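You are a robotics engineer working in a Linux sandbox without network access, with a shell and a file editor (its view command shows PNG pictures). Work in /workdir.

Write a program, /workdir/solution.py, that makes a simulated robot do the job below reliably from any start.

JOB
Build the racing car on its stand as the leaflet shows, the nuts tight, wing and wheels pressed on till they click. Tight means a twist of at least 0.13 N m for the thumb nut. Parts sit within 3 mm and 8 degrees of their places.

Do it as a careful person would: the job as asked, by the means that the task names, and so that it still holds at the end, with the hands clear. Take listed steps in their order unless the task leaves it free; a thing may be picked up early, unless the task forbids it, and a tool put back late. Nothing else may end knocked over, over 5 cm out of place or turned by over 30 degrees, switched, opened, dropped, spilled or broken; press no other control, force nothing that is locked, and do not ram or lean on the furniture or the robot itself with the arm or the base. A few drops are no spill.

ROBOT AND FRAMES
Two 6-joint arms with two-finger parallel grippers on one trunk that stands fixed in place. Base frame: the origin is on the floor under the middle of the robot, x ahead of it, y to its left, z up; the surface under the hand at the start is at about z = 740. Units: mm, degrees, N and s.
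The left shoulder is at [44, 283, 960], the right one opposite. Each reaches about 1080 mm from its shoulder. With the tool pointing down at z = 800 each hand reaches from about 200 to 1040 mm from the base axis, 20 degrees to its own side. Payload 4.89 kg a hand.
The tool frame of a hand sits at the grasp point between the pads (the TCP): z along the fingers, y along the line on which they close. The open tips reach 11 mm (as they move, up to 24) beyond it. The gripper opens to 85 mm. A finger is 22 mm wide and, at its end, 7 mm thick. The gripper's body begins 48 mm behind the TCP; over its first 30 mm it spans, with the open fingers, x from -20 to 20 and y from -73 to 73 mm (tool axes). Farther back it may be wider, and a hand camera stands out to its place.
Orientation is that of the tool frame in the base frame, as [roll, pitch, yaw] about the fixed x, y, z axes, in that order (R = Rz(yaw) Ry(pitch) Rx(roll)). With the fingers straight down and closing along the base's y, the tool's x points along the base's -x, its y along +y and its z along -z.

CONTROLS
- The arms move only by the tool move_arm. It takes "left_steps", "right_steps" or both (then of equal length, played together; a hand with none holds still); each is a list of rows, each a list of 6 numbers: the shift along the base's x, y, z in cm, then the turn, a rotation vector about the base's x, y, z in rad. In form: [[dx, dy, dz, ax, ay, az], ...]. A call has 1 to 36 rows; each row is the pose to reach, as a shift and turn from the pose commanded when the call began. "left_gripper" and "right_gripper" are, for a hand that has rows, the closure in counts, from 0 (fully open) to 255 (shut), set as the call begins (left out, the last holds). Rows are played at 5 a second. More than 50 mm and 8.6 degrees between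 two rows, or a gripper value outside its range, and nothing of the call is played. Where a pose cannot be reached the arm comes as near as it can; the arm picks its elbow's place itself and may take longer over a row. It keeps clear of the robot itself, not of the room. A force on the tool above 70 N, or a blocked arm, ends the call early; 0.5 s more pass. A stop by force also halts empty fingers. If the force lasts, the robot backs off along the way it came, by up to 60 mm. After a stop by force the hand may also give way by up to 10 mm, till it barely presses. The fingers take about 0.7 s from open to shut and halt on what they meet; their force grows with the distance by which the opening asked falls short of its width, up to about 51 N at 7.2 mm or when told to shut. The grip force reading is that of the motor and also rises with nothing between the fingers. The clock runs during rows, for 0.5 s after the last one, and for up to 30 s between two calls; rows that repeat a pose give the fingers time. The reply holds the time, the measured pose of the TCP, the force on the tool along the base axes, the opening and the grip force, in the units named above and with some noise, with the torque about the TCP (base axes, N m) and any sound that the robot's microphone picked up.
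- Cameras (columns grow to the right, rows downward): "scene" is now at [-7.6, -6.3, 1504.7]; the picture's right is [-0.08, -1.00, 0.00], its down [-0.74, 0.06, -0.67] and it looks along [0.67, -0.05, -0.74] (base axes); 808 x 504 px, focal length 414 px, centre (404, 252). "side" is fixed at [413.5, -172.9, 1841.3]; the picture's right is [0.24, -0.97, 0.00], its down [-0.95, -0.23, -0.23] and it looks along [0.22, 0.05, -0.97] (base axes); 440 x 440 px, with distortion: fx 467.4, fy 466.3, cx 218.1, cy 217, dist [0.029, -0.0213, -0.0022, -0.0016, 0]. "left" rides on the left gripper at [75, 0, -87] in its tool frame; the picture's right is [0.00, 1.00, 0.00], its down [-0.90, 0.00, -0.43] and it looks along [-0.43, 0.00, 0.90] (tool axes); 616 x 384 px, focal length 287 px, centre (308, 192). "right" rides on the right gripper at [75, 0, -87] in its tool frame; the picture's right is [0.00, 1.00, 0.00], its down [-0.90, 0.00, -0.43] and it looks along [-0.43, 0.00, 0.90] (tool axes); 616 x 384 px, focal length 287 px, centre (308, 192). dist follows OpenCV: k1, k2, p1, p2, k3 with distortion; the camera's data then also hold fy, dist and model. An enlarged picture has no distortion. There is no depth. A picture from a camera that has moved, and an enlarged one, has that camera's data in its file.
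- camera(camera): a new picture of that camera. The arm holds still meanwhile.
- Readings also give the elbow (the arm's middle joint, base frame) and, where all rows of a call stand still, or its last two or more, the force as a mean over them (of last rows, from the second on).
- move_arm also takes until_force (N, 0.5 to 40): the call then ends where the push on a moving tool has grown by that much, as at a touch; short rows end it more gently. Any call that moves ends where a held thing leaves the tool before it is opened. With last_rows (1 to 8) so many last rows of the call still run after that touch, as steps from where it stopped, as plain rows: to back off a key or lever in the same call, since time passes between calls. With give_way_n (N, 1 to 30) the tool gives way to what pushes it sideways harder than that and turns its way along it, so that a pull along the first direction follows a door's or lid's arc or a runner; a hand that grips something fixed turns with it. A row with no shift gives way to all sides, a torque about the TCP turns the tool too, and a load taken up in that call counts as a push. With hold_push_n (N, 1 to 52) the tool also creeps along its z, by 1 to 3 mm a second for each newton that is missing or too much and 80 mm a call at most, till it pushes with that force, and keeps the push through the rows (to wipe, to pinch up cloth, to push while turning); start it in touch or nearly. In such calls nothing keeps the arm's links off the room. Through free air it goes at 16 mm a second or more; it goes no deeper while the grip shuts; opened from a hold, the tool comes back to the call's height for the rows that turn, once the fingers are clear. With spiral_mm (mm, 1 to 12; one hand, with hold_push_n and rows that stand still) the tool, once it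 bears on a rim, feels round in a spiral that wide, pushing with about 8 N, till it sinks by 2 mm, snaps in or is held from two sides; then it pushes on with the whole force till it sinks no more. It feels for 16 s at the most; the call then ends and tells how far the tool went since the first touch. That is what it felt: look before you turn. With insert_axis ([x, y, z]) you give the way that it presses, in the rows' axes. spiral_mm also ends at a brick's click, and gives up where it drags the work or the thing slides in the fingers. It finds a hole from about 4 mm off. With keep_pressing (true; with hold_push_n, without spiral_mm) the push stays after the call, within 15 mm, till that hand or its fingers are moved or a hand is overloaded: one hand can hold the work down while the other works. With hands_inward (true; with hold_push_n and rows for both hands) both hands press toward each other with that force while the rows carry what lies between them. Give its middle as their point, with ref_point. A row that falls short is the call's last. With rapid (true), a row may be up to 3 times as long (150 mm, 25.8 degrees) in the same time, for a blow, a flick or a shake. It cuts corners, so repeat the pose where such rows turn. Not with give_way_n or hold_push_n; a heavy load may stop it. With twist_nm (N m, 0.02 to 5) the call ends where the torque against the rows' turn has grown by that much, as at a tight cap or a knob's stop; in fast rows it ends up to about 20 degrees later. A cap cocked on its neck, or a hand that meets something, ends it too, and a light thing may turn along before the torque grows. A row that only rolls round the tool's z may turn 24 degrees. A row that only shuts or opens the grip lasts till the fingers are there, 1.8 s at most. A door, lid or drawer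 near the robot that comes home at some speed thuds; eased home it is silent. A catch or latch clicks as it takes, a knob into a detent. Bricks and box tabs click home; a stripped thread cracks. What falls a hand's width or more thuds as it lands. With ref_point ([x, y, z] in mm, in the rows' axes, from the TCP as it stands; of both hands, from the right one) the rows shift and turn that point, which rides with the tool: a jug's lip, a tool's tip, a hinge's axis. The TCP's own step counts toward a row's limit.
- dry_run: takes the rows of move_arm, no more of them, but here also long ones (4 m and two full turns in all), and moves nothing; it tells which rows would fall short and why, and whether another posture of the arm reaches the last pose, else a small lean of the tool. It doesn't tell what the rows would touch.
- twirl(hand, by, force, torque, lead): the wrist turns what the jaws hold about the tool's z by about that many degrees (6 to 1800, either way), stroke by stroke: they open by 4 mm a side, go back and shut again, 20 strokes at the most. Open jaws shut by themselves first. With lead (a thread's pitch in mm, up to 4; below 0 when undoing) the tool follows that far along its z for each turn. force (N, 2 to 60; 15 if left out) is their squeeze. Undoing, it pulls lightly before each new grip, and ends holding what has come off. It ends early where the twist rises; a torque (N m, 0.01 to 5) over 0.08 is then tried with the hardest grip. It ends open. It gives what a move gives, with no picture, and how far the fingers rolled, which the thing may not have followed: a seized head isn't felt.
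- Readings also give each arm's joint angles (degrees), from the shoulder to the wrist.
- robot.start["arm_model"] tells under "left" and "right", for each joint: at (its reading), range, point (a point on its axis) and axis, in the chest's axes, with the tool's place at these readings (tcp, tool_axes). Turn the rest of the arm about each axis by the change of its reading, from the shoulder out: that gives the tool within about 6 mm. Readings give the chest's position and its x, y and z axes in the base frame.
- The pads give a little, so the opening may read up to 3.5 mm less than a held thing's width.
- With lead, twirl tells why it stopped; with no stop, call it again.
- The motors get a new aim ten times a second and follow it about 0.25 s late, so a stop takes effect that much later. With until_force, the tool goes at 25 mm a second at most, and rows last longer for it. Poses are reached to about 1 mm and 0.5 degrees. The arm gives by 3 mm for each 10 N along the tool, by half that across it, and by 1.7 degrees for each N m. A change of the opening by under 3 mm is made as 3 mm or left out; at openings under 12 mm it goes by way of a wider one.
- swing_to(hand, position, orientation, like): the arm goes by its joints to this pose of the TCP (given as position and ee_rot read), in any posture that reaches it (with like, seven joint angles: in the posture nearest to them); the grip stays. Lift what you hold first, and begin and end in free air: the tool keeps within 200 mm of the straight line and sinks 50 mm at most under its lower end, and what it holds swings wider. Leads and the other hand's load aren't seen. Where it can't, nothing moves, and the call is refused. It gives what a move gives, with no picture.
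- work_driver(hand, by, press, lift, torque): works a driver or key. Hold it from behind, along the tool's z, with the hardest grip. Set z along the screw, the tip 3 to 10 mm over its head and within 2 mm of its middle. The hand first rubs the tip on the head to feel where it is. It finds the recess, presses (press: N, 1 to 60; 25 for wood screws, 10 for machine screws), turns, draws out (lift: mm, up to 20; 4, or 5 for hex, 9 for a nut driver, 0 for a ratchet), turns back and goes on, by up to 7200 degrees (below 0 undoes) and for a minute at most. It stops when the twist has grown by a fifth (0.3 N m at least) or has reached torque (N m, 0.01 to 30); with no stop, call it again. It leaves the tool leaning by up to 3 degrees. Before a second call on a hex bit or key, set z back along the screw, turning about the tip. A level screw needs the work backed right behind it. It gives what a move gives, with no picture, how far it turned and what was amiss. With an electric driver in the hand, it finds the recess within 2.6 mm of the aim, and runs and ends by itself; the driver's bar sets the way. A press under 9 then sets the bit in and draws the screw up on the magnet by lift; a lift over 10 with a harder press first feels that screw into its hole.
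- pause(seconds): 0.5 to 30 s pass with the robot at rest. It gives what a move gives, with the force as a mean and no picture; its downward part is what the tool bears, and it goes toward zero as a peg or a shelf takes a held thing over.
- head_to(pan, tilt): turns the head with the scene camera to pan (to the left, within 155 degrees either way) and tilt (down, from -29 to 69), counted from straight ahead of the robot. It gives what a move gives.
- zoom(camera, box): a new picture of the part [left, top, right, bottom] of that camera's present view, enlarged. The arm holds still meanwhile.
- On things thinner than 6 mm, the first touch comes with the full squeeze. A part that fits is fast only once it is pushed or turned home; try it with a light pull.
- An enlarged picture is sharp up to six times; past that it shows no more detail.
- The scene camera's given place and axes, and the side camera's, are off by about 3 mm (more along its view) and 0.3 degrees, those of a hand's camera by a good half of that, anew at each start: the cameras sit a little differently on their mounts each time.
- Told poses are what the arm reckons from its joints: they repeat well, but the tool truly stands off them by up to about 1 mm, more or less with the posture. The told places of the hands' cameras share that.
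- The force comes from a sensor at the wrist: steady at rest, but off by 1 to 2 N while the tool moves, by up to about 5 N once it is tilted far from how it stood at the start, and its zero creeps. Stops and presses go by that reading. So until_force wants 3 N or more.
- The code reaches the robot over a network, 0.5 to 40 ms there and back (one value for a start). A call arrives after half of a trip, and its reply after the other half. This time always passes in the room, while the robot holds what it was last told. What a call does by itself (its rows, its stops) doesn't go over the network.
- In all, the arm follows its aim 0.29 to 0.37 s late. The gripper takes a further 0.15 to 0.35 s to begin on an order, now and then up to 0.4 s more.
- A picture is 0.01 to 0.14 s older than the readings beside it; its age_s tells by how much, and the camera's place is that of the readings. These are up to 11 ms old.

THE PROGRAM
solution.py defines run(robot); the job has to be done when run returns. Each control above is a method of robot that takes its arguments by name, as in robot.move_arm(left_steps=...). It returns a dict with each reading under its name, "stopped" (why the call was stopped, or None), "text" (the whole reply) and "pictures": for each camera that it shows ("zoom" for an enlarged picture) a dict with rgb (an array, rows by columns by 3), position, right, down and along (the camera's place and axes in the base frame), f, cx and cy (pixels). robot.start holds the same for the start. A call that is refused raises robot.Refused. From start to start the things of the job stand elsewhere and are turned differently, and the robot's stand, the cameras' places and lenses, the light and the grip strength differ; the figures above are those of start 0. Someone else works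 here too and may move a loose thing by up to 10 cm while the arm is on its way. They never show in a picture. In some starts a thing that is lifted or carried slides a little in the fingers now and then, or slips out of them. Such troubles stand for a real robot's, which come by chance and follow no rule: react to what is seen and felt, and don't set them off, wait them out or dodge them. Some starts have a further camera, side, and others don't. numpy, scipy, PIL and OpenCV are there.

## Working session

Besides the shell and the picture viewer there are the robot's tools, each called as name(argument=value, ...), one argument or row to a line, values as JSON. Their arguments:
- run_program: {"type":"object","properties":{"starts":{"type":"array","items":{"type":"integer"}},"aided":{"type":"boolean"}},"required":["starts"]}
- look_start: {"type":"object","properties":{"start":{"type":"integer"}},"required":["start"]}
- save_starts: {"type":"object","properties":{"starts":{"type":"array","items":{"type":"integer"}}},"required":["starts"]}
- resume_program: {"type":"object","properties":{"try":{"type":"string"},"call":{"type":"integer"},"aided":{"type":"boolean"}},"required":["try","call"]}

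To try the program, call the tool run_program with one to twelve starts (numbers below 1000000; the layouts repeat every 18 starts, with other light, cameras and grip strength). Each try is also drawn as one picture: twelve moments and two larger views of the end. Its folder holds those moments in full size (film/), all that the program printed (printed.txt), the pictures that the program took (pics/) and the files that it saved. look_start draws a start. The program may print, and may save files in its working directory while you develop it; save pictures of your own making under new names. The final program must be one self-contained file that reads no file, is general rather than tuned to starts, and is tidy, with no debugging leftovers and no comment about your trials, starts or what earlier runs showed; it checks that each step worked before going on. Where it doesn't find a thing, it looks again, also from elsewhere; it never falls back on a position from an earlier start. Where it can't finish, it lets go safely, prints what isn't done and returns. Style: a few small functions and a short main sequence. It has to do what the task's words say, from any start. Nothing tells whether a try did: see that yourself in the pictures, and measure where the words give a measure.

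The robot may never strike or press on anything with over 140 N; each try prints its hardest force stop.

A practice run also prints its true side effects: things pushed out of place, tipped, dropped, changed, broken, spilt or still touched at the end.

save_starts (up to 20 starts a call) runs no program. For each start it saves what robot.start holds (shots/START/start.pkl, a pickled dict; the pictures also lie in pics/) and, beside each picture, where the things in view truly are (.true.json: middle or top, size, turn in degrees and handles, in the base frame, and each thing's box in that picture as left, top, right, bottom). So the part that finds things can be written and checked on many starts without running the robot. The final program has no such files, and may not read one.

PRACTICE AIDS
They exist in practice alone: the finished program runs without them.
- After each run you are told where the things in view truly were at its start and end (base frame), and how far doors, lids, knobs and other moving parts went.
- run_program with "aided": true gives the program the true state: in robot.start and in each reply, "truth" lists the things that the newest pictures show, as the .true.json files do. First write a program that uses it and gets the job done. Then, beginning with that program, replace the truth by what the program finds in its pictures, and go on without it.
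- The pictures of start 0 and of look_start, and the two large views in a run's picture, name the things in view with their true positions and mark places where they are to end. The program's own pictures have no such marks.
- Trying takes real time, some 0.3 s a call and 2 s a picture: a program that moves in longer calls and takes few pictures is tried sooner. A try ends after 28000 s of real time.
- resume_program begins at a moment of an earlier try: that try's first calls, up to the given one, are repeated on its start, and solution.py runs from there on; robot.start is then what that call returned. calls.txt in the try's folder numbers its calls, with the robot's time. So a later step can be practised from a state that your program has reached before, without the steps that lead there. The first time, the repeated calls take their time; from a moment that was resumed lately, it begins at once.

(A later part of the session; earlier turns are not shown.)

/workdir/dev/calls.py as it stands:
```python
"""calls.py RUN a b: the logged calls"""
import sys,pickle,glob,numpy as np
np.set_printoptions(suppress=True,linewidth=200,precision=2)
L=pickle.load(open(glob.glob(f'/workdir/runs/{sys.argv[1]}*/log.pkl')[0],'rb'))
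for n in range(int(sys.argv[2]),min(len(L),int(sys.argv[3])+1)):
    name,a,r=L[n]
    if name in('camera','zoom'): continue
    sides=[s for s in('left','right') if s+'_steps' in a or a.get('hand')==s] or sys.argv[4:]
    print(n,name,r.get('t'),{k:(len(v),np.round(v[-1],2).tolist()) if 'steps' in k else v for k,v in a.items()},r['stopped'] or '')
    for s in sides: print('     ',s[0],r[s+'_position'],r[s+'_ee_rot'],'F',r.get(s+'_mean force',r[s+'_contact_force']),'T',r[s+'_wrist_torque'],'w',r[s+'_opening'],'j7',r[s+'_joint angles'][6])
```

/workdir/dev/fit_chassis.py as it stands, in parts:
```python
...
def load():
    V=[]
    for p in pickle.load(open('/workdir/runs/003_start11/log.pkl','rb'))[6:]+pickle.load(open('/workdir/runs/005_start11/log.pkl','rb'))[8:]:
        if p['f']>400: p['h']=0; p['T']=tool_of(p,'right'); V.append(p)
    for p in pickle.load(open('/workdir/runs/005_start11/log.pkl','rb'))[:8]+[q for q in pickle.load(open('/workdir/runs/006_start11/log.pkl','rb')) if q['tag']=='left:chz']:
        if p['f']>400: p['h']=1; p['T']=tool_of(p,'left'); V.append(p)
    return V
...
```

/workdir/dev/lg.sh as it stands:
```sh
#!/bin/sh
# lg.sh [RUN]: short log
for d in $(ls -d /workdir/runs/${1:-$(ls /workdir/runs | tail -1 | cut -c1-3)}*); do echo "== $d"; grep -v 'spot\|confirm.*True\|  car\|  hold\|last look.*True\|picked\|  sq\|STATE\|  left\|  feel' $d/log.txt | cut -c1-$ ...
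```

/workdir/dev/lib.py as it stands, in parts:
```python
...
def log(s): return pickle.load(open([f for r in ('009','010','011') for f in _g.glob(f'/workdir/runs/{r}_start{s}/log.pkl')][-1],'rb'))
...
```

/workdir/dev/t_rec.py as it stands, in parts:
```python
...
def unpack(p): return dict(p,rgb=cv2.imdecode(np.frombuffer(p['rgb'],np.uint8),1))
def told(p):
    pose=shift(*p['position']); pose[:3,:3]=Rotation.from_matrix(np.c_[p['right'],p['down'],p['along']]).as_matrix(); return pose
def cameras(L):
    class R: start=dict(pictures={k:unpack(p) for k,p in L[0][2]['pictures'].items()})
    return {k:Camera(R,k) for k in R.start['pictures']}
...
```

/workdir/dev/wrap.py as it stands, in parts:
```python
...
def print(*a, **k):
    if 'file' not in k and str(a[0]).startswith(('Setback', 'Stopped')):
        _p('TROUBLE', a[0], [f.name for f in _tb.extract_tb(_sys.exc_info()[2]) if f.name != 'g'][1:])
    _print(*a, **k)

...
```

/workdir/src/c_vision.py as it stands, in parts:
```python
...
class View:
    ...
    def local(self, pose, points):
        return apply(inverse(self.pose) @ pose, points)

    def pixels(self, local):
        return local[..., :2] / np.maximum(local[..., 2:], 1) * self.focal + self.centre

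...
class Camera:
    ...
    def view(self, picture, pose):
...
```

```bash
cd /workdir/dev; W=170 ./lg.sh 045_start36 | head -90
```

```text
== /workdir/runs/045_start36
[32 46s] car [716.8 -90.1 739.6 -0. ] leaflet y 1.0 [([ 0.23, -1.82, -2.23, 0.02, -0.06, 0.03]), ([ 0.29, 0.84, -3.38, -0.03, -0.03, 0.07])]
[98 163s] plan chassis aside ('right', 0, 0, ([-12. , -3.5, 44.5]), ([ 477., -210., 700., 90.])) 0.6s
[131 214s] plan motor aside ('right', 0, 0, ([0., 0., 4.]), ([657., 10., 740., -90.])) 1.0s
[153 252s] plan thumb nut aside ('right', 0, 0, ([0. , 0. , 3.5]), ([437., -50., 740., -15.])) 0.8s
[175 290s] plan thumb nut aside ('right', 0, 0, ([0. , 0. , 3.5]), ([457., 10., 740., 30.])) 0.6s
[195 324s] confirm thumb nut 0 False 0.37 [456.8 9.9 740. 30. ] moved [0. 0.] true-est [-0.8 -0.9 -0.5] yaw 62.0 tilt 0
[197 328s] plan motor aside ('left', 0, 0, ([0., 0., 4.]), ([417., 30., 740., 180.])) 0.4s
[217 364s] plan chassis seat ('right', 0, 0, ([-12. , -3.5, 44.5]), ([717., -90., 740., -0.])) 0.0s
[265 424s] plan controller seat ('right', 0, 0, ([0., 0., 7.]), ([ 745., -115., 783., 180.])) 0.4s
[286 454s] SEAT controller True 3 0.68 [-0.6 -0.8 0.2 -0.6 1.8 0. ] true-est [-0.1 0.2 0.5] yaw -90.0 tilt 0
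[286 454s] plan receiver seat ('right', 0, 0, ([0., 0., 9.]), ([ 705., -115., 783., -0.])) 0.2s
[307 485s] SEAT receiver True 3 0.70 [-1.5 -0.3 2.1 0.2 1.7 0.1] true-est [-0.1 -0.9 0.7] yaw -90.0 tilt 0
[307 485s] plan servo seat ('right', 0, 0, ([ 0., 0., 10.]), ([ 661., -115., 783., -0.])) 0.5s
[328 517s] SEAT servo True 3 0.68 [-0.1 -0.1 0.7 -1. 0.1 0. ] true-est [ 1. -0.2 0.2] yaw -90.0 tilt 0
[328 517s] plan motor seat ('right', 0, 0, ([ 0. , 0. , 15.5]), ([787., -90., 784., -0.])) 0.3s
[349 549s] SEAT motor True 3 0.73 [-0.2 -0.4 0.4 -0.3 0.6 -0.1] true-est [-0.2 -0.4 0.5] yaw -90.0 tilt 0
[349 549s] plan battery seat ('right', 0, 0, ([0., 0., 9.]), ([703., -66., 783., -0.])) 0.8s
[390 602s] SEAT battery True 3 0.68 [-0.6 -0.2 0.8 -0.2 0.7 0.3] true-est [ 0.1 -0.7 -0.3] yaw -90.0 tilt 0
[390 602s] plan strap seat ('left', 0, 0, ([0. , 0. , 5.5]), ([703., -66., 805., -0.])) 0.7s
[412 638s] SEAT strap True 3 0.76 [ 0.2 0.3 -0.4 0.7 -0.6 -0. ] true-est [-0.6 0.2 -0.6] yaw -90.0 tilt 0
[412 638s] plan thumb nut seat ('right', 0, 0, ([0. , 0. , 3.5]), ([645., -66., 809., 15.])) 0.7s
[416 648s] last look thumb nut False 0.36 [0.2 0.8] true-est [ 0.2 0.6 -0.4] yaw 144.0 tilt 0
[416 648s] TROUBLE Setback: the thumb nut is no longer where it was. ['fit', 'fetch', 'pick']
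[422 656s] confirm thumb nut 0 False 0.40 [434.8 -49.6 740. -2.2] moved [0. 0.] true-est [ 0.2 0.6 -0.4] yaw 144.0 tilt 0
[433 671s] confirm thumb nut 0 False 0.14 [436. -51.4 740. -0.3] moved [0. 0.] true-est [-1. 2.4 -0.4] yaw 144.0 tilt 0
[470 740s] plan thumb nut seat ('left', 0, 0, ([0. , 0. , 3.5]), ([645., -66., 809., -30.])) 0.6s
[495 824s] ! twirl ['fingers rolled: 720.0']
[497 877s] ! twirl ['fingers rolled: 720.0']
[499 930s] ! twirl ['fingers rolled: 720.0']
[501 944s] ! twirl ['fingers rolled: 16.0', 'stopped: the twist at the wrist rose to the torque asked for']
[506 949s] SEAT thumb nut True 3 0.64 [-0.2 0. 1. 0.2 -0.4 0.2] true-est [-0.5 0.1 0.3] yaw 54.0 tilt 0
[517 963s] confirm thumb nut 0 False 0.15 [436.1 -51.4 740. -0.5] moved [0. 0.] true-est [-1.1 2.4 -0.4] yaw 144.0 tilt 0
[548 1022s] TROUBLE Setback: the thumb nut cannot be found. ['fit', 'fetch', 'search']
[559 1035s] confirm thumb nut 0 False 0.39 [436.1 -51.4 740. -0.5] moved [0. 0.] true-est [-1.1 2.4 -0.4] yaw 144.0 tilt 0
[590 1094s] TROUBLE Setback: the thumb nut cannot be found. ['fit', 'fetch', 'search']
[601 1108s] confirm thumb nut 0 False 0.15 [436.1 -51.4 740. 10.5] moved [0. 0.] true-est [-1.1 2.4 -0.4] yaw 144.0 tilt 0
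[632 1168s] TROUBLE Setback: the thumb nut cannot be found. ['fit', 'fetch', 'search']
[643 1181s] confirm thumb nut 0 False 0.16 [436.1 -51.4 740. -0.5] moved [0. 0.] true-est [-1.1 2.4 -0.4] yaw 144.0 tilt 0
[674 1242s] TROUBLE Setback: the thumb nut cannot be found. ['fit', 'fetch', 'search']
[685 1255s] confirm thumb nut 0 False 0.21 [436. -51.4 740. 10.3] moved [0. 0.] true-est [-1. 2.4 -0.4] yaw 144.0 tilt 0
[716 1316s] TROUBLE Setback: the thumb nut cannot be found. ['fit', 'fetch', 'search']
[727 1330s] confirm thumb nut 0 False 0.23 [436.1 -51.4 740. -0.4] moved [0. 0.] true-est [-1.1 2.4 -0.4] yaw 144.0 tilt 0
[758 1390s] TROUBLE Setback: the thumb nut cannot be found. ['fit', 'fetch', 'search']
[769 1404s] confirm thumb nut 0 False 0.40 [436.1 -51.4 740. -0.3] moved [0. 0.] true-est [-1.1 2.4 -0.4] yaw 144.0 tilt 0
[800 1464s] TROUBLE Setback: the thumb nut cannot be found. ['fit', 'fetch', 'search']
[811 1477s] confirm thumb nut 0 False 0.21 [436.1 -51.4 740. 10.5] moved [0. 0.] true-est [-1.1 2.4 -0.4] yaw 144.0 tilt 0
[842 1538s] TROUBLE Setback: the thumb nut cannot be found. ['fit', 'fetch', 'search']
[842 1538s] TROUBLE Stopped because the thumb nut cannot be found. Not done: thumb nut, aerial, wing, bumper, wheel, wheel, wheel, wheel. ['persist']
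[843 1541s] END real 1488 cpu 112
```

View /workdir/runs/045_start36/film.png

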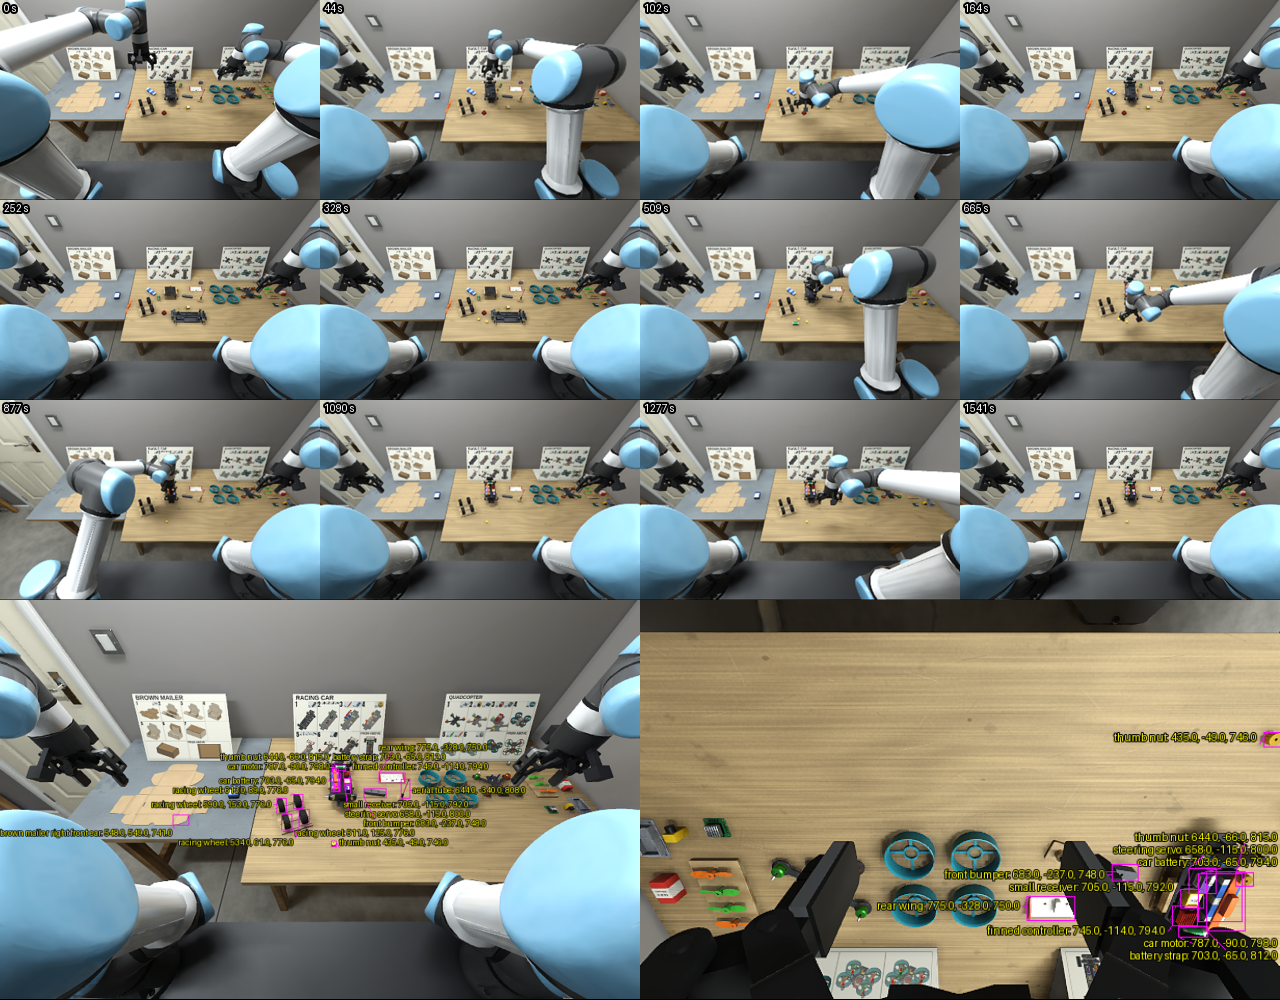

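```bash
cd /workdir/dev; cat pic.py; cat t_show.py; cat t_rec.py; python3 calls.py 045_start36 412 434 | cut -c1-120
```

```text
"""pic.py RUN COLS SCALE n1 n2 ...: the logged pictures of these calls"""
import sys,pickle,glob,cv2,numpy as np
L=pickle.load(open(glob.glob(f'/workdir/runs/{sys.argv[1]}*/log.pkl')[0],'rb')); ims=[]; s=float(sys.argv[3]); c=int(sys.argv[2])
for n in map(int,sys.argv[4:]):
    while not L[n][2]['pictures']: n-=1
    p=list(L[n][2]['pictures'].values())[0]; im=cv2.imdecode(np.frombuffer(p['rgb'],np.uint8),1)[...,::-1]
    im=cv2.resize(((im/255.)**.7*255).astype(np.uint8),(int(616*s),int(384*s)),interpolation=cv2.INTER_AREA); cv2.putText(im,str(n),(3,14),0,.5,(0,255,255),1); ims.append(im)
while len(ims)%c: ims.append(ims[0]*0)
cv2.imwrite('/tmp/a.png',np.vstack([np.hstack(ims[k:k+c]) for k in range(0,len(ims),c)]))
"""t_show.py run/start:n ... -> tiles of the recognition"""
import sys; want=sys.argv[1:]; sys.argv=sys.argv[:1]
from t_rec import *
D=pickle.load(open('/workdir/dev/rec.pkl','rb')); ims=[]
for w in want:
    o=[o for o in D if f"{o['run'][:3]}/{o['run'][9:]}:{o['n']}"==w][0]; kind=K[o['t']['name']]; v=view_of(o); c=np.array(o['t']['centre'])
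    sc,pose=recognise([v],kind.model,kind.colour,(*c[:2],TABLE),kind.rests[:1],30)
    p=v.cut(c,kind.model.reach+12,(kind.model.reach+12)*2/260)
    a=overlay(p,[(kind.model,pose)],1); cv2.putText(a,f'{w} {sc:.2f} L{likeness(v,kind.model,kind.colour,[pose],0)[0][0]:.2f}',(2,12),0,.45,(255,0,0),1)
    ims.append(np.hstack([cv2.resize(a,(260,260)),cv2.resize(classes(p),(260,260))]))
    print(w,p.rgb[len(p.rgb)//2+12,len(p.rgb)//2+12])
sheet(ims,3)
"""regression test of recognise on the logged close views: t_rec.py collect | t_rec.py [kind names]"""
from lib import *
import glob
K=dict(zip(TR,(controller,receiver,servo,motor,battery,strap,nut,aerial,wing,bumper,wheel)))
def unpack(p): return dict(p,rgb=cv2.imdecode(np.frombuffer(p['rgb'],np.uint8),1))
def told(p):
    pose=shift(*p['position']); pose[:3,:3]=Rotation.from_matrix(np.c_[p['right'],p['down'],p['along']]).as_matrix(); return pose
def cameras(L):
    class R: start=dict(pictures={k:unpack(p) for k,p in L[0][2]['pictures'].items()})
    return {k:Camera(R,k) for k in R.start['pictures']}
if sys.argv[1:2]==['collect']:
    try: out=pickle.load(open('/workdir/dev/rec.pkl','rb'))
    except FileNotFoundError: out=[]
    for f in sorted(sum([glob.glob(f'/workdir/runs/{r}*/log.pkl') for r in sys.argv[2:]],[])):
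        L=pickle.load(open(f,'rb')); first={}; seen=set(); run=f.split('/')[-2]
        out=[o for o in out if o['run']!=run]
        for n,(name,a,r) in enumerate(L):
            if name not in('zoom','camera') or not r['pictures'] or a['camera']=='scene': continue
            p=list(r['pictures'].values())[0]; first.setdefault(a['camera'],p)
            v=View(np.zeros((384,616,3)),p['f'],(p['cx']-.5,p['cy']-.5),told(p))
            for t in r.get('truth') or []:
                if t['name'] in K and name=='zoom' and t['foot_top_z'][0]<752:
                    loc=v.local(np.eye(4),np.array(t['centre'])); key=(t['name'],tuple(np.round(np.array(t['centre'])/8)),a['camera'])
                    if np.abs(v.pixels(loc)-v.size/2).max()<25 and loc[2]>185 and key not in seen:
                        seen.add(key); out.append(dict(run=run,n=n,p=p,first=first[a['camera']],t=t,cam=a['camera']))
    pickle.dump(out,open('/workdir/dev/rec.pkl','wb')); print(len(out)); sys.exit()
def view_of(o):
    c=Camera.__new__(Camera); c.gains=None; c.view(unpack(o['first']),np.eye(4)); return c.view(unpack(o['p']),told(o['p']))
if __name__=='__main__':
    D=pickle.load(open('/workdir/dev/rec.pkl','rb'))
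    for name,kind in K.items():
        if sys.argv[1:] and not any(a in name for a in sys.argv[1:]): continue
        out=[]
        for o in D:
            if o['t']['name']!=name: continue
            v=view_of(o); c=np.array(o['t']['centre'])
            res=[recognise([v],kind.model,kind.colour,(*c[:2],TABLE),[r],30) for r in kind.rests]
            sc=[r[0] for r in res]; err=np.linalg.norm(apply(res[int(np.argmax(sc))][1],kind.model.middle)-c)
            out.append((sc[0],f"{o['run'][:3]}/{o['run'][9:]}:{o['n']} {sc[0]:.2f}|{max(sc[1:]):.2f}"+(f' err{err:.0f}' if err>5 else '')+(f" tilt{o['t']['tilt']}" if o['t']['tilt'] not in(0,1,5,90*(kind is wheel)) else ''),max(sc[1:])-sc[0]))
        out.sort(); print(name,len(out),'median',round(out[len(out)//2][0],2),'low:',', '.join(x[1] for x in out[:5]),'\n    closest:',', '.join(x[1] for x in sorted(out,key=lambda x:-x[2])[:4]),flush=True)
413 move_arm 643.1 {'left_steps': (18, [-30.36, 58.6, 20.98, 0.0, -0.01, 0.0])} 
      l [399.6, 519.6, 1099.4] [-179.9, -0.1, 179.7] F [-0.68, 0.04, 0.05] T [0.11, -0.04, 0.02] w 15.6 j7 -38.8
414 move_arm 647.2 {'right_steps': (17, [3.48, 47.04, -27.71, 0.0, -0.0, 0.49]), 'right_gripper': 174} 
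      r [435.3, -49.9, 823.3] [180.0, 0.0, -152.4] F [-0.22, 0.0, 0.47] T [0.01, -0.05, -0.01] w 27.2 j7 2.3
415 pause 648.2 {'seconds': 0.5} 
417 move_arm 650.1 {'right_steps': (5, [-1.88, -1.08, 1.99, 0.04, -0.08, 0.04]), 'right_gripper': 0} 
      r [416.3, -60.8, 842.6] [-179.9, 4.7, -150.3] F [-0.33, -0.31, -0.15] T [-0.02, -0.02, -0.02] w 85.1 j7 0.3
418 pause 651.2 {'seconds': 0.5} 
420 move_arm 654.9 {'right_steps': (14, [2.96, -0.79, 0.0, 0.0, 0.0, 1.57]), 'right_gripper': 0} 
      r [446.2, -68.1, 842.5] [179.9, 5.0, -60.0] F [-1.23, -0.74, -0.08] T [0.1, -0.18, -0.03] w 85.1 j7 -94.9
421 pause 655.9 {'seconds': 0.5} 
423 move_arm 660.6 {'right_steps': (17, [-4.56, -45.17, 25.72, -0.09, 0.05, -2.09])} 
      r [400.4, -519.9, 1099.8] [179.7, 0.1, 180.0] F [-0.52, -0.56, -0.27] T [0.01, -0.03, -0.04] w 85.1 j7 -38.8
428 move_arm 665.1 {'right_steps': (14, [1.73, 45.78, -25.72, 0.02, -0.09, 0.52]), 'right_gripper': 0} 
      r [417.4, -62.3, 842.3] [179.8, 5.0, -150.3] F [-0.8, 0.21, -0.23] T [0.09, -0.14, -0.02] w 85.1 j7 -0.2
429 pause 666.1 {'seconds': 0.5} 
431 move_arm 669.8 {'right_steps': (14, [2.96, -0.79, 0.0, 0.0, 0.0, 1.57]), 'right_gripper': 0} 
      r [447.6, -70.1, 842.7] [179.9, 5.0, -60.2] F [-0.72, -0.23, -0.14] T [0.01, -0.13, -0.02] w 85.1 j7 -95.0
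432 pause 670.8 {'seconds': 0.5} 
434 move_arm 673.2 {'right_steps': (6, [1.02, 5.54, -0.0, 0.0, -0.0, -0.52]), 'right_gripper': 0} 
      r [457.7, -15.0, 842.6] [179.8, 4.7, -90.0] F [-0.72, -0.5, -0.45] T [0.09, -0.08, -0.02] w 85.1 j7 -60.0
```

```bash
cd /workdir/dev; python3 pic.py 045_start36 3 0.7 192 195 416 419 422 430; cat replay.py
```

```text
"""replay.py RUN [NCALLS]: runs the present sources on the recorded replies; import and use go(run, n) for the state"""
from lib import *
import lib, glob
exec(compile(open('/workdir/dev/wrap.py').read(),'wrap.py','exec'),vars(lib))
class Off:
    offline=True; Refused=KeyError
    def __getattr__(s,n): raise SystemExit('end of the record')
_B=lib.Bench.__init__
def _init(s,r): _B(s,r); lib.BENCH=s
lib.Bench.__init__=_init
def go(run,n=10**6,state=None):
    lib.STATE=state and (run,state); lib.REPLAY=(glob.glob(f'/workdir/runs/{run}*/log.pkl')[0],n); lib.run(Off()); return lib.BENCH
if __name__=='__main__': go(sys.argv[1],int(sys.argv[2]) if sys.argv[2:] else 10**6)
VERD=[]
_v=lib.verdict
def _vv(view,model,colour,pose,*a):
    r=_v(view,model,colour,pose,*a); VERD.append((len(lib._S.log)-1,view,model,colour,r[1],r[0])); return r
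lib.verdict=_vv
def tile(v,model,pose,text='',size=300,cl=True):
    p=v.cut(apply(pose,model.middle),model.reach+12,(model.reach+12)*2/size); p.blockers=v.blockers
    a=overlay(p,[(model,pose)]); cv2.putText(a,text,(2,12),0,.45,(0,255,255),1); c=classes(p); hd=p.hidden(apply(pose,model.middle)[2]-2); c[hd]=c[hd]//2+60
    a=cv2.resize(a,(size,size)); c=cv2.resize(c,(size,size))
    return np.hstack([a,c]) if cl else a
def best_at(n): return max((x for x in VERD if x[0]==n),key=lambda x:x[-1])
def quiet(): lib._out=open('/dev/null','w')
```

View /tmp/a.png

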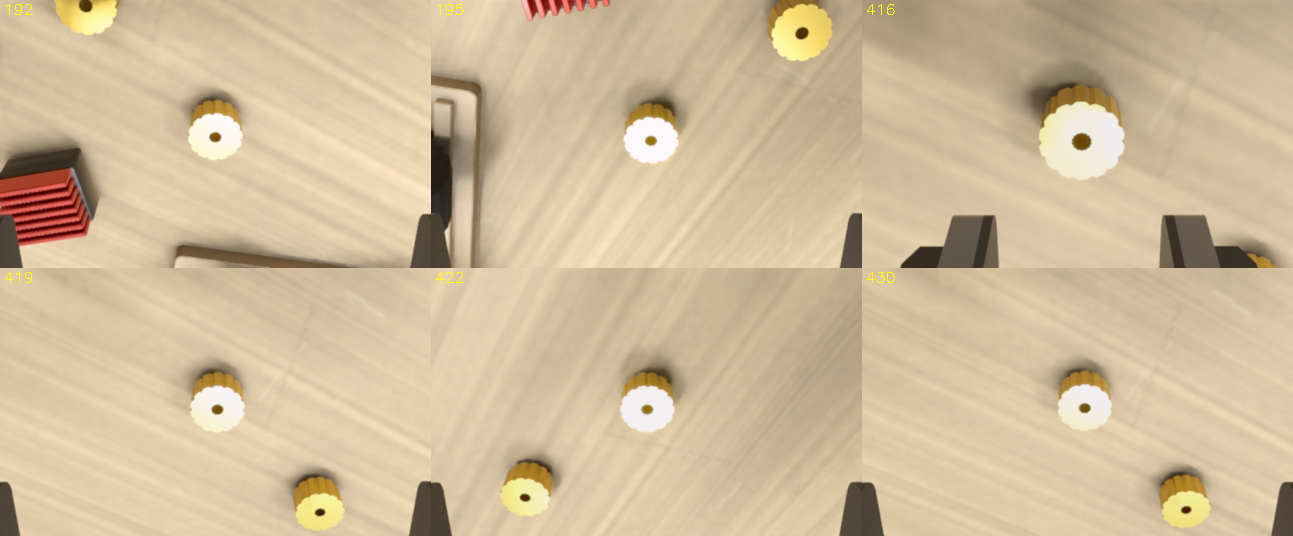

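```bash
cd /workdir/dev; export OMP_NUM_THREADS=1; python3 t_rec.py collect 045; cat > /tmp/g.py <<'E'
import sys; sys.argv=sys.argv[:1]
from t_rec import *
L=pickle.load(open('/workdir/runs/045_start36/log.pkl','rb')); C=cameras(L)
first={}
for n,(name,a,r) in enumerate(L):
    if name in('zoom','camera') and a['camera']!='scene' and a['camera'] not in first:
        first[a['camera']]=1; p=list(r['pictures'].values())[0]; C[a['camera']].view(unpack(p),np.eye(4))
for n in (192,195,416,419,422,430):
    name,a,r=L[n]; p=r['pictures']['zoom']; v=C[a['camera']].view(unpack(p),told(p))
    t=min((t for t in r['truth'] if t['name']=='thumb nut'),key=lambda t:np.abs(v.pixels(v.local(np.eye(4),np.array(t['centre'])))-v.size/2).sum())
    out=[]
    for d in ((6,0),(-6,0),(0,6),(0,-6)):
        u=v.pixels(v.local(np.eye(4),np.array(t['centre'])+(*d,6.5))).astype(int); out.append(cv2.cvtColor(v.rgb[u[1]:u[1]+1,u[0]:u[0]+1]/255,cv2.COLOR_RGB2HSV)[0,0].round(2))
    print(n,*out)
E
PYTHONPATH=. python3 /tmp/g.py; W=170 ./lg.sh 045_start53 | grep -v 'twirl\|bump '
```

```text
207
== /workdir/runs/045_start53
[32 44s] car [667.8 -89.6 740.8 0. ] leaflet y -13.0 [([-0.08, 0.29, -0.8 , 0.07, 0.1 , 0.04]), ([ 0.46, -1.67, 2.37, -0.1 , -0.01, 0.08])]
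[85 136s] plan wing aside ('right', 15, 15, ([0.9, 0. , 9.1]), ([428., -10., 740., 90.])) 0.4s
[86 136s] plan receiver aside ('left', 60, 60, ([-0. , -1.3, 13.2]), ([ 508., -190., 740., -90.])) 0.6s
[87 136s] plan thumb nut aside ('right', 15, 15, ([ 0.3, -0. , 6. ]), ([ 508., -170., 740., 75.])) 1.2s
[88 136s] plan thumb nut aside ('right', 60, 60, ([-6.5, 0. , 11.3]), ([ 508., -170., 740., -120.])) 1.7s
[88 136s] plan controller seat ('right', 0, 0, ([0., 0., 7.]), ([ 696., -115., 784., 0.])) 0.3s
[107 167s] SEAT controller True 3 0.74 [-0.1 0.1 -1.1 -1. 0.8 -0.2] true-est [-0.6 0. 0.3] yaw 90.0 tilt 0
[107 167s] plan receiver seat ('right', 30, 30, ([-0.8, -0. , 13.8]), ([ 656., -115., 783., 0.])) 1.4s
[125 197s] SEAT receiver True 3 0.78 [ 0.4 -0.1 1.1 0.7 -0.4 0.1] true-est [ 0.3 -0.2 1. ] yaw -90.0 tilt 0
[125 197s] plan servo seat ('right', 0, 0, ([ 0., 0., 10.]), ([ 611., -115., 783., -0.])) 0.4s
[147 234s] SEAT servo True 3 0.72 [-0.3 -0. -0.3 -0.8 -0.1 0.3] true-est [-1.3 0.6 -0.1] yaw -90.0 tilt 0
[147 234s] plan motor seat ('left', 0, 0, ([ 0. , 0. , 15.5]), ([737., -90., 785., -0.])) 1.0s
[168 269s] SEAT motor True 3 0.73 [-0.4 -0.4 0.3 -0.8 0.5 -0.5] true-est [ 0.1 0. -0.2] yaw -90.0 tilt 0
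[168 269s] plan battery seat ('left', 0, 0, ([-28., 0., 9.]), ([653., -66., 784., -0.])) 0.6s
[189 299s] SEAT battery True 3 0.72 [-0.4 0.1 0.4 -0.1 0.5 -0.1] true-est [ 0.2 -0.1 -1. ] yaw 90.0 tilt 0
[189 299s] plan strap seat ('left', 0, 0, ([0. , 0. , 5.5]), ([653., -66., 806., -0.])) 0.6s
[210 329s] SEAT strap True 3 0.77 [ 0.2 0.4 0. 0.6 -0.5 -0.2] true-est [ 0.1 0.8 -1.2] yaw 90.0 tilt 0
[210 329s] plan thumb nut seat None 1.2s
[210 329s] plan thumb nut seat None 1.2s
[212 336s] plan thumb nut aside ('right', 15, 15, ([ 0.3, -0. , 6. ]), ([508., -30., 740., 150.])) 1.4s
[215 343s] last look thumb nut False 0.40 [1.3 0.7] true-est [-0.8 -0.1 -0.4] yaw -9.0 tilt 0
[215 343s] TROUBLE Setback: the thumb nut is no longer where it was. ['fit', 'fetch', '<genexpr>', 'set_aside', 'pick']
[221 354s] plan thumb nut seat None 1.3s
[221 354s] plan thumb nut seat None 1.3s
[223 361s] plan thumb nut aside ('left', 15, 15, ([0.3, 0. , 6. ]), ([508., -30., 740., -30.])) 1.5s
[231 379s] ! move_arm ['heard: thud', 'stopped in row 7 (left hand): the held thing left the tool; the commanded pose is now the measured one']
[231 379s] TROUBLE Setback: the thumb nut slipped out of the fingers. ['fit', 'fetch', '<genexpr>', 'set_aside', 'put_down', 'travel', 'follow', 'check_load']
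[237 388s] confirm thumb nut 0 False 0.00 [649.8 -2.1 740. -1.1] moved [0. 0.] true-est [ 42.2 107.1 2.5] yaw -12.0 tilt 90
[237 388s] plan thumb nut seat None 1.3s
[239 393s] plan thumb nut aside ('right', 60, 60, ([-6.5, 0. , 11.3]), ([508., -30., 740., 165.])) 2.4s
[260 440s] plan thumb nut seat ('right', 0, 0, ([0. , 0. , 3.5]), ([594., -66., 809., 15.])) 0.6s
[267 452s] ! move_arm ['stopped in row 4 (right hand): the held thing left the tool; the commanded pose is now the measured one']
[267 452s] TROUBLE Setback: the thumb nut slipped out of the fingers. ['fit', 'fetch', 'pick', 'draw_back', 'move', 'follow', 'check_load']
[274 462s] plan thumb nut seat ('right', 0, 0, ([0. , 0. , 3.5]), ([594., -66., 809., 15.])) 0.5s
[299 660s] SEAT thumb nut True 3 0.64 [-0.3 0.1 1.1 -0.1 -0.4 -0. ] true-est [-0.7 -0.4 0.1] yaw 110.0 tilt 0
[310 674s] plan thumb nut seat None 0.5s
[312 678s] plan thumb nut aside ('left', 30, 36, ([-0.9, 0. , 6.5]), ([ 508., -30., 747., -124.])) 4.6s
[332 718s] plan thumb nut seat ('right', 0, 0, ([0. , 0. , 3.5]), ([713., -65., 808., 15.])) 0.6s
[361 925s] SEAT thumb nut True 3 0.66 [-0.3 0.1 1.4 -0.1 -0.7 0.1] true-est [-0.9 0.5 -0.1] yaw -22.0 tilt 0
[361 925s] plan aerial seat ('right', 0, 0, ([ 0., 0., 95.]), ([ 737., -126., 783., 16.])) 0.9s
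[382 955s] SEAT aerial True 3 0.75 [ 0.3 -0.1 -0.9 0.1 -0.4 0.1] true-est [-1. -0.9 -0.4] yaw -98.0 tilt 0
[382 955s] plan wing seat ('right', 15, 15, ([0.9, 0. , 9.1]), ([792., -88., 830., 1.])) 0.5s
[426 1022s] ! move_arm ['heard: snap']
[440 1038s] SEAT wing True 3 0.42 [ 0.2 0. -0.6 -0.1 -0.5 -0.2] true-est [-0.8 -0.2 -0.3] yaw -90.0 tilt 0
[440 1038s] plan bumper seat ('right', 0, 0, ([ -0. , -43.5, 9.5]), ([538., -92., 783., 1.])) 0.7s
[462 1073s] SEAT bumper True 3 0.76 [ 0.4 0.4 -0.5 0. -0.4 0.9] true-est [ 0.4 -0.7 -0.8] yaw 92.0 tilt 0
[462 1073s] plan wheel seat ('right', 0, 0, ([-0., -7., -9.]), ([ 771., -156., 796., 1.])) 0.9s
[494 1126s] ! move_arm ['heard: snap']
[509 1144s] SEAT wheel True 3 0.58 [-0.1 -0.6 -1.2 0.6 -2.2 -0.1] true-est [-0.6 -2. -0.2] yaw -180.0 tilt 90
[509 1144s] plan wheel seat ('left', 0, 0, ([-0., -7., -9.]), ([ 770., -21., 796., -180.])) 0.6s
[542 1198s] ! move_arm ['heard: snap']
[559 1218s] SEAT wheel True 3 0.53 [-0. -0.5 -1.5 0. 2. 0.2] true-est [ 0.2 1. -0.7] yaw 0.0 tilt 90
[559 1218s] plan wheel seat ('right', 0, 0, ([ 0., 0., -9.]), ([ 570., -158., 796., 0.])) 0.1s
[590 1271s] ! move_arm ['heard: snap']
[603 1286s] SEAT wheel True 3 0.54 [-0.1 -0.7 -1.2 0.6 -2.9 -0.1] true-est [ 0.2 -1.9 -0.5] yaw 179.0 tilt 90
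[603 1286s] plan wheel seat ('left', 0, 0, ([ 0., 0., -9.]), ([571., -21., 797., 180.])) 0.1s
[634 1336s] ! move_arm ['heard: snap']
[650 1355s] SEAT wheel True 3 0.50 [ 0.1 -0.4 -1.8 -0.2 1.8 -0.2] true-est [-0.6 1.2 -1. ] yaw 0.0 tilt 90
[665 1383s] END real 2222 cpu 89Traceback (most recent call last):
  File "/tmp/g.py", line 2, in <module>
    from t_rec import *
  File "/workdir/dev/t_rec.py", line 2, in <module>
    from lib import *
  File "/workdir/dev/lib.py", line 3, in <module>
    for _f in sorted(_g.glob('/workdir/src/?_*.py')): exec(compile(open(_f).read(),_f,'exec'))
                                                      ~~~~^^^^^^^^^^^^^^^^^^^^^^^^^^^^^^^^^^^^
  File "/workdir/src/a_geometry.py", line 11, in <module>
    import cv2
ModuleNotFoundError: No module named 'cv2'
```

```bash
cd /workdir/dev; W=170 ./lg.sh 045_start50 | grep -v 'twirl\|bump '; W=170 ./lg.sh 045_start43 | grep -v 'twirl\|bump '; cat slips.py; python3 slips.py 045
```

```text
== /workdir/runs/045_start50
[32 45s] car [717.1 -40.2 739.9 -0. ] leaflet y 11.0 [([ 0.35, -0.73, 3.18, 0.14, 0.04, -0.11]), ([ 1.11, -1.29, -1.82, 0.07, -0.09, -0.08])]
[85 135s] plan servo aside ('right', 0, 0, ([ 0., 0., 10.]), ([ 557., -140., 740., 0.])) 0.4s
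[86 135s] plan thumb nut aside ('right', 15, 15, ([-0.3, 0. , 6. ]), ([ 557., -140., 740., -165.])) 1.7s
[87 135s] plan bumper aside ('right', 0, 0, ([0., 0., 4.]), ([ 557., -160., 740., -90.])) 0.6s
[87 135s] plan controller seat ('right', 0, 0, ([0., 0., 7.]), ([745., -65., 783., 180.])) 0.4s
[108 167s] SEAT controller True 3 0.72 [ 0.5 -0. -0.8 0.1 -1.3 0.1] true-est [-0.1 0.2 0.3] yaw 90.0 tilt 0
[108 167s] plan receiver seat ('right', 0, 0, ([0., 0., 9.]), ([704., -65., 783., -0.])) 0.2s
[188 255s] SEAT receiver True 3 0.72 [-1.2 -0.4 2. 0.3 1.4 0.1] true-est [-0.3 -0.8 0.6] yaw -90.0 tilt 0
[188 255s] plan servo seat ('right', 0, 0, ([ 0., 0., 10.]), ([660., -65., 783., -0.])) 0.1s
[206 281s] SEAT servo True 3 0.68 [-1.3 -0.3 1.2 0.1 0.6 -0.1] true-est [-0.2 -0.7 -0. ] yaw -90.0 tilt 0
[206 281s] plan motor seat ('right', 0, 0, ([ 0. , 0. , 15.5]), ([786., -40., 784., -0.])) 0.9s
[227 312s] SEAT motor True 3 0.72 [-0.1 -0.2 0.1 -0.3 0.4 -0.1] true-est [-0.2 0.4 0.3] yaw 90.0 tilt 0
[227 312s] plan battery seat ('left', 0, 0, ([-28., 0., 9.]), ([702., -16., 783., -0.])) 0.7s
[249 347s] SEAT battery True 3 0.73 [-0.6 0.2 0.1 -0.3 0.3 0.1] true-est [-0. 1.1 -0.5] yaw 90.0 tilt 0
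[249 347s] plan strap seat ('left', 0, 0, ([0. , 0. , 5.5]), ([702., -17., 806., -0.])) 0.6s
[270 376s] SEAT strap True 3 0.76 [ 0.1 -0.4 -0.9 0.4 -0.7 0.3] true-est [-0.1 -0.1 -0.7] yaw 90.0 tilt 0
[270 376s] plan thumb nut seat None 1.3s
[270 376s] plan thumb nut seat ('right', 0, 0, ([0. , 0. , 3.5]), ([643., -17., 809., 30.])) 0.6s
[299 585s] SEAT thumb nut True 3 0.61 [-0.3 0.1 1.3 -0.2 -0.6 -0.6] true-est [-0. -0.1 -0.3] yaw 54.0 tilt 0
[299 585s] plan thumb nut seat None 1.3s
[301 591s] plan thumb nut aside ('right', 15, 15, ([-0.3, 0. , 6. ]), ([ 537., -40., 740., -150.])) 2.2s
[321 627s] plan thumb nut seat ('right', 0, 0, ([0. , 0. , 3.5]), ([762., -15., 809., 15.])) 0.6s
[347 826s] SEAT thumb nut True 3 0.58 [-0.2 -0.1 1.1 -0.4 -0.6 0. ] true-est [-0.2 0.3 -0.3] yaw 61.0 tilt 0
[347 826s] plan aerial seat ('right', 0, 0, ([ 0., 0., 95.]), ([786., -76., 784., 16.])) 0.9s
[354 839s] ! move_arm ['stopped in row 4 (right hand): the held thing left the tool; the commanded pose is now the measured one']
[354 839s] TROUBLE Setback: the aerial slipped out of the fingers. ['fit', 'fetch', 'pick', 'draw_back', 'move', 'follow', 'check_load']
[361 847s] plan aerial seat ('right', 0, 0, ([ 0., 0., 95.]), ([786., -76., 784., 16.])) 0.6s
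[380 876s] SEAT aerial True 3 0.73 [ 0.4 -0. -0.2 -0.3 -0.4 -0. ] true-est [ 0.1 0.2 -0.4] yaw -54.0 tilt 0
[380 876s] plan wing seat ('right', 0, 0, ([7., 0., 9.]), ([840., -38., 830., 1.])) 0.2s
[417 938s] ! move_arm ['heard: snap']
[430 953s] SEAT wing True 3 0.49 [ 0.2 0. -0.7 -0.1 -0.5 0.1] true-est [-0. 0.2 -0.2] yaw -89.0 tilt 0
[430 953s] plan bumper seat ('right', 0, 0, ([ -0. , -43.5, 9.5]), ([589., -41., 784., 0.])) 0.4s
[470 1006s] SEAT bumper True 3 0.76 [ 0.3 0.7 -0.5 -0.2 -0.2 -0.3] true-est [ 0.6 0.6 -0.7] yaw -90.0 tilt 0
[470 1006s] plan wheel seat ('right', 0, 0, ([-0., -7., -9.]), ([ 819., -107., 796., 1.])) 0.8s
[500 1057s] ! move_arm ['heard: snap']
[515 1074s] SEAT wheel True 3 0.57 [-0.1 -0.3 -1.4 0.7 -2.1 -0.1] true-est [ 0.3 -1.3 -0.3] yaw -180.0 tilt 90
[515 1074s] plan wheel seat ('left', 0, 0, ([-0., -7., 9.]), ([818., 28., 796., 0.])) 0.6s
[548 1130s] ! move_arm ['heard: snap']
[563 1148s] SEAT wheel True 3 0.53 [ 0. -0.6 1.5 0. 1.3 -0.1] true-est [ 0.4 2.3 -0.4] yaw 0.0 tilt 90
[563 1148s] plan wheel seat ('right', 15, 0, ([ 0. , 0. , -3.5]), ([ 618., -109., 797., -0.])) 0.2s
[638 1249s] ! move_arm ['heard: snap']
[651 1263s] SEAT wheel True 3 0.52 [-0. -0.4 -1.3 0.8 -0.8 -0.2] true-est [ 0.5 -0.8 -0.4] yaw 179.0 tilt 90
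[651 1263s] plan wheel seat ('left', 0, 0, ([ 0., 0., -9.]), ([618., 29., 796., 179.])) 0.1s
[684 1317s] ! move_arm ['heard: snap']
[699 1335s] SEAT wheel True 3 0.48 [ 0.3 -0.5 -1.4 -0.2 1.8 0.2] true-est [ 0.2 2. -0.3] yaw 0.0 tilt 90
[704 1348s] END real 2272 cpu 74
== /workdir/runs/045_start43
[32 45s] car [667.3 -90.1 740.3 0. ] leaflet y 43.0 [([ 0.02, 1.65, -0.54, -0.03, 0.13, 0.02]), ([ 0.38, -1.32, -4.59, -0.05, 0.1 , -0.09])]
[85 131s] plan controller aside ('right', 0, 0, ([-7. , 0. , 9.5]), ([ 487., -150., 740., 45.])) 0.6s
[86 131s] plan bumper aside ('right', 15, 15, ([-0. , -1.6, 7.2]), ([ 467., -130., 740., 45.])) 2.1s
[86 131s] plan controller seat ('right', 0, 0, ([-7. , 0. , 9.5]), ([ 695., -115., 783., 0.])) 0.5s
[107 163s] SEAT controller True 3 0.76 [-0.3 -0.1 -0.9 -0.9 1.1 0. ] true-est [-0.6 0.3 0. ] yaw 90.0 tilt 0
[107 163s] plan receiver seat ('right', 0, 0, ([0., 0., 9.]), ([ 655., -115., 784., -0.])) 0.2s
[125 187s] SEAT receiver True 3 0.75 [-1.3 0.1 1.5 -0.1 1.5 -0.2] true-est [-0.7 -0. 0.5] yaw -90.0 tilt 0
[125 187s] plan servo seat ('right', 0, 0, ([ 0., 0., 10.]), ([ 611., -115., 783., -0.])) 0.4s
[146 215s] SEAT servo True 3 0.72 [-1.1 -0. 0.6 0.1 0.4 0. ] true-est [-0.5 -0.2 -0.2] yaw -90.0 tilt 0
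[146 215s] plan motor seat ('right', 0, 0, ([ 0. , 0. , 15.5]), ([736., -90., 785., -0.])) 1.0s
[167 246s] SEAT motor True 3 0.76 [-0.2 -0.2 0.1 -0.3 -0.1 -0.3] true-est [-0.6 0.2 -0.2] yaw 90.0 tilt 0
[167 246s] plan battery seat ('left', 0, 0, ([-28., 0., 9.]), ([653., -66., 784., -0.])) 0.7s
[186 278s] SEAT battery True 3 0.72 [-0.6 0.1 0.1 -0.3 0.4 0.2] true-est [-1.1 -0.5 -1.2] yaw 90.0 tilt 0
[186 278s] plan strap seat ('left', 0, 0, ([0. , 0. , 5.5]), ([653., -66., 806., -0.])) 0.7s
[207 311s] SEAT strap True 3 0.73 [ 0.2 0.4 -0.6 0.3 -0.5 0.4] true-est [-1. -0.5 -1.7] yaw -90.0 tilt 0
[207 311s] plan thumb nut seat ('right', 0, 0, ([0. , 0. , 3.5]), ([594., -65., 810., 15.])) 0.8s
[236 513s] SEAT thumb nut True 3 0.64 [-0.2 0.1 1.2 -0.1 -0.3 -0.3] true-est [ 0. 0.6 -0.3] yaw 129.0 tilt 0
[236 513s] plan thumb nut seat ('right', 0, 0, ([0. , 0. , 3.5]), ([711., -66., 809., 15.])) 0.6s
[264 708s] SEAT thumb nut True 3 0.62 [-0.1 0.1 1.2 -0.1 -0.6 0.1] true-est [-0.1 0.4 -0.1] yaw -80.0 tilt 0
[264 708s] plan aerial seat ('right', 0, 0, ([ 0., 0., 95.]), ([ 734., -126., 783., 16.])) 0.9s
[283 736s] SEAT aerial True 3 0.76 [-0.1 0.1 0.2 -0.4 0. 0.1] true-est [-0. 0.5 -0.6] yaw -84.0 tilt 0
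[283 736s] plan wing seat ('right', 0, 0, ([0. , 0. , 6.5]), ([788., -89., 830., 1.])) 0.1s
[314 784s] ! move_arm ['heard: snap']
[327 798s] SEAT wing True 3 0.52 [ 0.2 -0.1 -0.6 -0.2 -1.3 0.2] true-est [-0.8 -0.1 -0.4] yaw -89.0 tilt 0
[327 798s] plan bumper seat None 1.4s
[330 808s] plan bumper aside ('right', 15, 15, ([-0. , -1.6, 7.2]), ([ 487., -150., 740., 45.])) 1.8s
[350 841s] plan bumper seat ('right', 0, 0, ([ -0. , -43.5, 9.5]), ([536., -92., 784., 1.])) 0.3s
[371 874s] SEAT bumper True 3 0.73 [-0. 0.2 -0.8 0.2 -0.2 0.3] true-est [ 0.2 -0.3 -1. ] yaw 91.0 tilt 0
[371 874s] plan wheel seat ('right', 0, 0, ([-0., -7., 9.]), ([ 766., -156., 796., -179.])) 0.8s
[406 929s] ! move_arm ['heard: snap']
[422 947s] SEAT wheel True 3 0.57 [ 0.2 -0.5 1.3 -0.5 -2.3 0.1] true-est [ 0.1 -1.2 -0.5] yaw -180.0 tilt 90
[422 947s] plan wheel seat ('left', 0, 0, ([-0., -7., 9.]), ([765., -22., 797., 0.])) 0.6s
[454 999s] ! move_arm ['heard: snap']
[468 1014s] SEAT wheel True 3 0.52 [-0. -1. 0.8 0.4 1.2 -0.2] true-est [-1.2 1.1 -0.2] yaw 0.0 tilt 90
[468 1014s] plan wheel seat ('right', 0, 0, ([ 0., 0., -9.]), ([ 565., -156., 796., -1.])) 0.2s
[510 1077s] ! move_arm ['heard: snap']
[523 1091s] SEAT wheel True 3 0.55 [-0.3 -0.6 -1.2 0.5 -2.9 -0.3] true-est [-0.4 -1.4 -0.6] yaw 179.0 tilt 90
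[523 1091s] plan wheel seat ('left', 0, 0, ([ 0., 0., -9.]), ([566., -22., 797., 180.])) 0.1s
[559 1147s] ! move_arm ['heard: snap']
[574 1163s] SEAT wheel True 3 0.50 [ 0.3 -0.5 -1.3 -0.2 3.4 0.3] true-est [-0.5 0.7 -1.1] yaw 1.0 tilt 90
[589 1191s] END real 2049 cpu 66
import pickle,glob,sys,numpy as np
for f in sorted(sum([glob.glob(f'/workdir/runs/{r}*/log.pkl') for r in sys.argv[1:]],[])):
    L=pickle.load(open(f,'rb')); shut={}; picks=0; prev=None; ev=[]
    for n,(name,a,r) in enumerate(L):
        if r.get('t') is None: continue
        for s in('left','right'):
            if a.get(s+'_gripper')==255 and r[s+'_opening']>2: shut[s]=(n,r['t'],r[s+'_position']); picks+=1
            if 'left the tool' in (r.get('stopped') or '') and s+'_steps' in a:
                ev.append(f"  {n} pick#{picks} t-grip {r['t']-shut[s][1]:.1f} calls {n-shut[s][0]} moved {np.round(np.array(r[s+'_position'])-shut[s][2])} call {r['t']-prev['t']:.1f}s rows {len(a[s+'_steps'])} {r.get('heard') or ''}")
        prev=r
    print(f.split('/')[-2],'picks',picks); print('\n'.join(ev)) if ev else None
045_start36 picks 13
045_start43 picks 17
045_start50 picks 17
  354 pick#10 t-grip 1.3 calls 1 moved [-0.  0. 55.] call 1.3s rows 4 
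045_start53 picks 20
  231 pick#7 t-grip 3.7 calls 2 moved [-119.   32.  105.] call 2.3s rows 15 thud
  267 pick#9 t-grip 1.5 calls 1 moved [-0. -0. 55.] call 1.5s rows 4 
```

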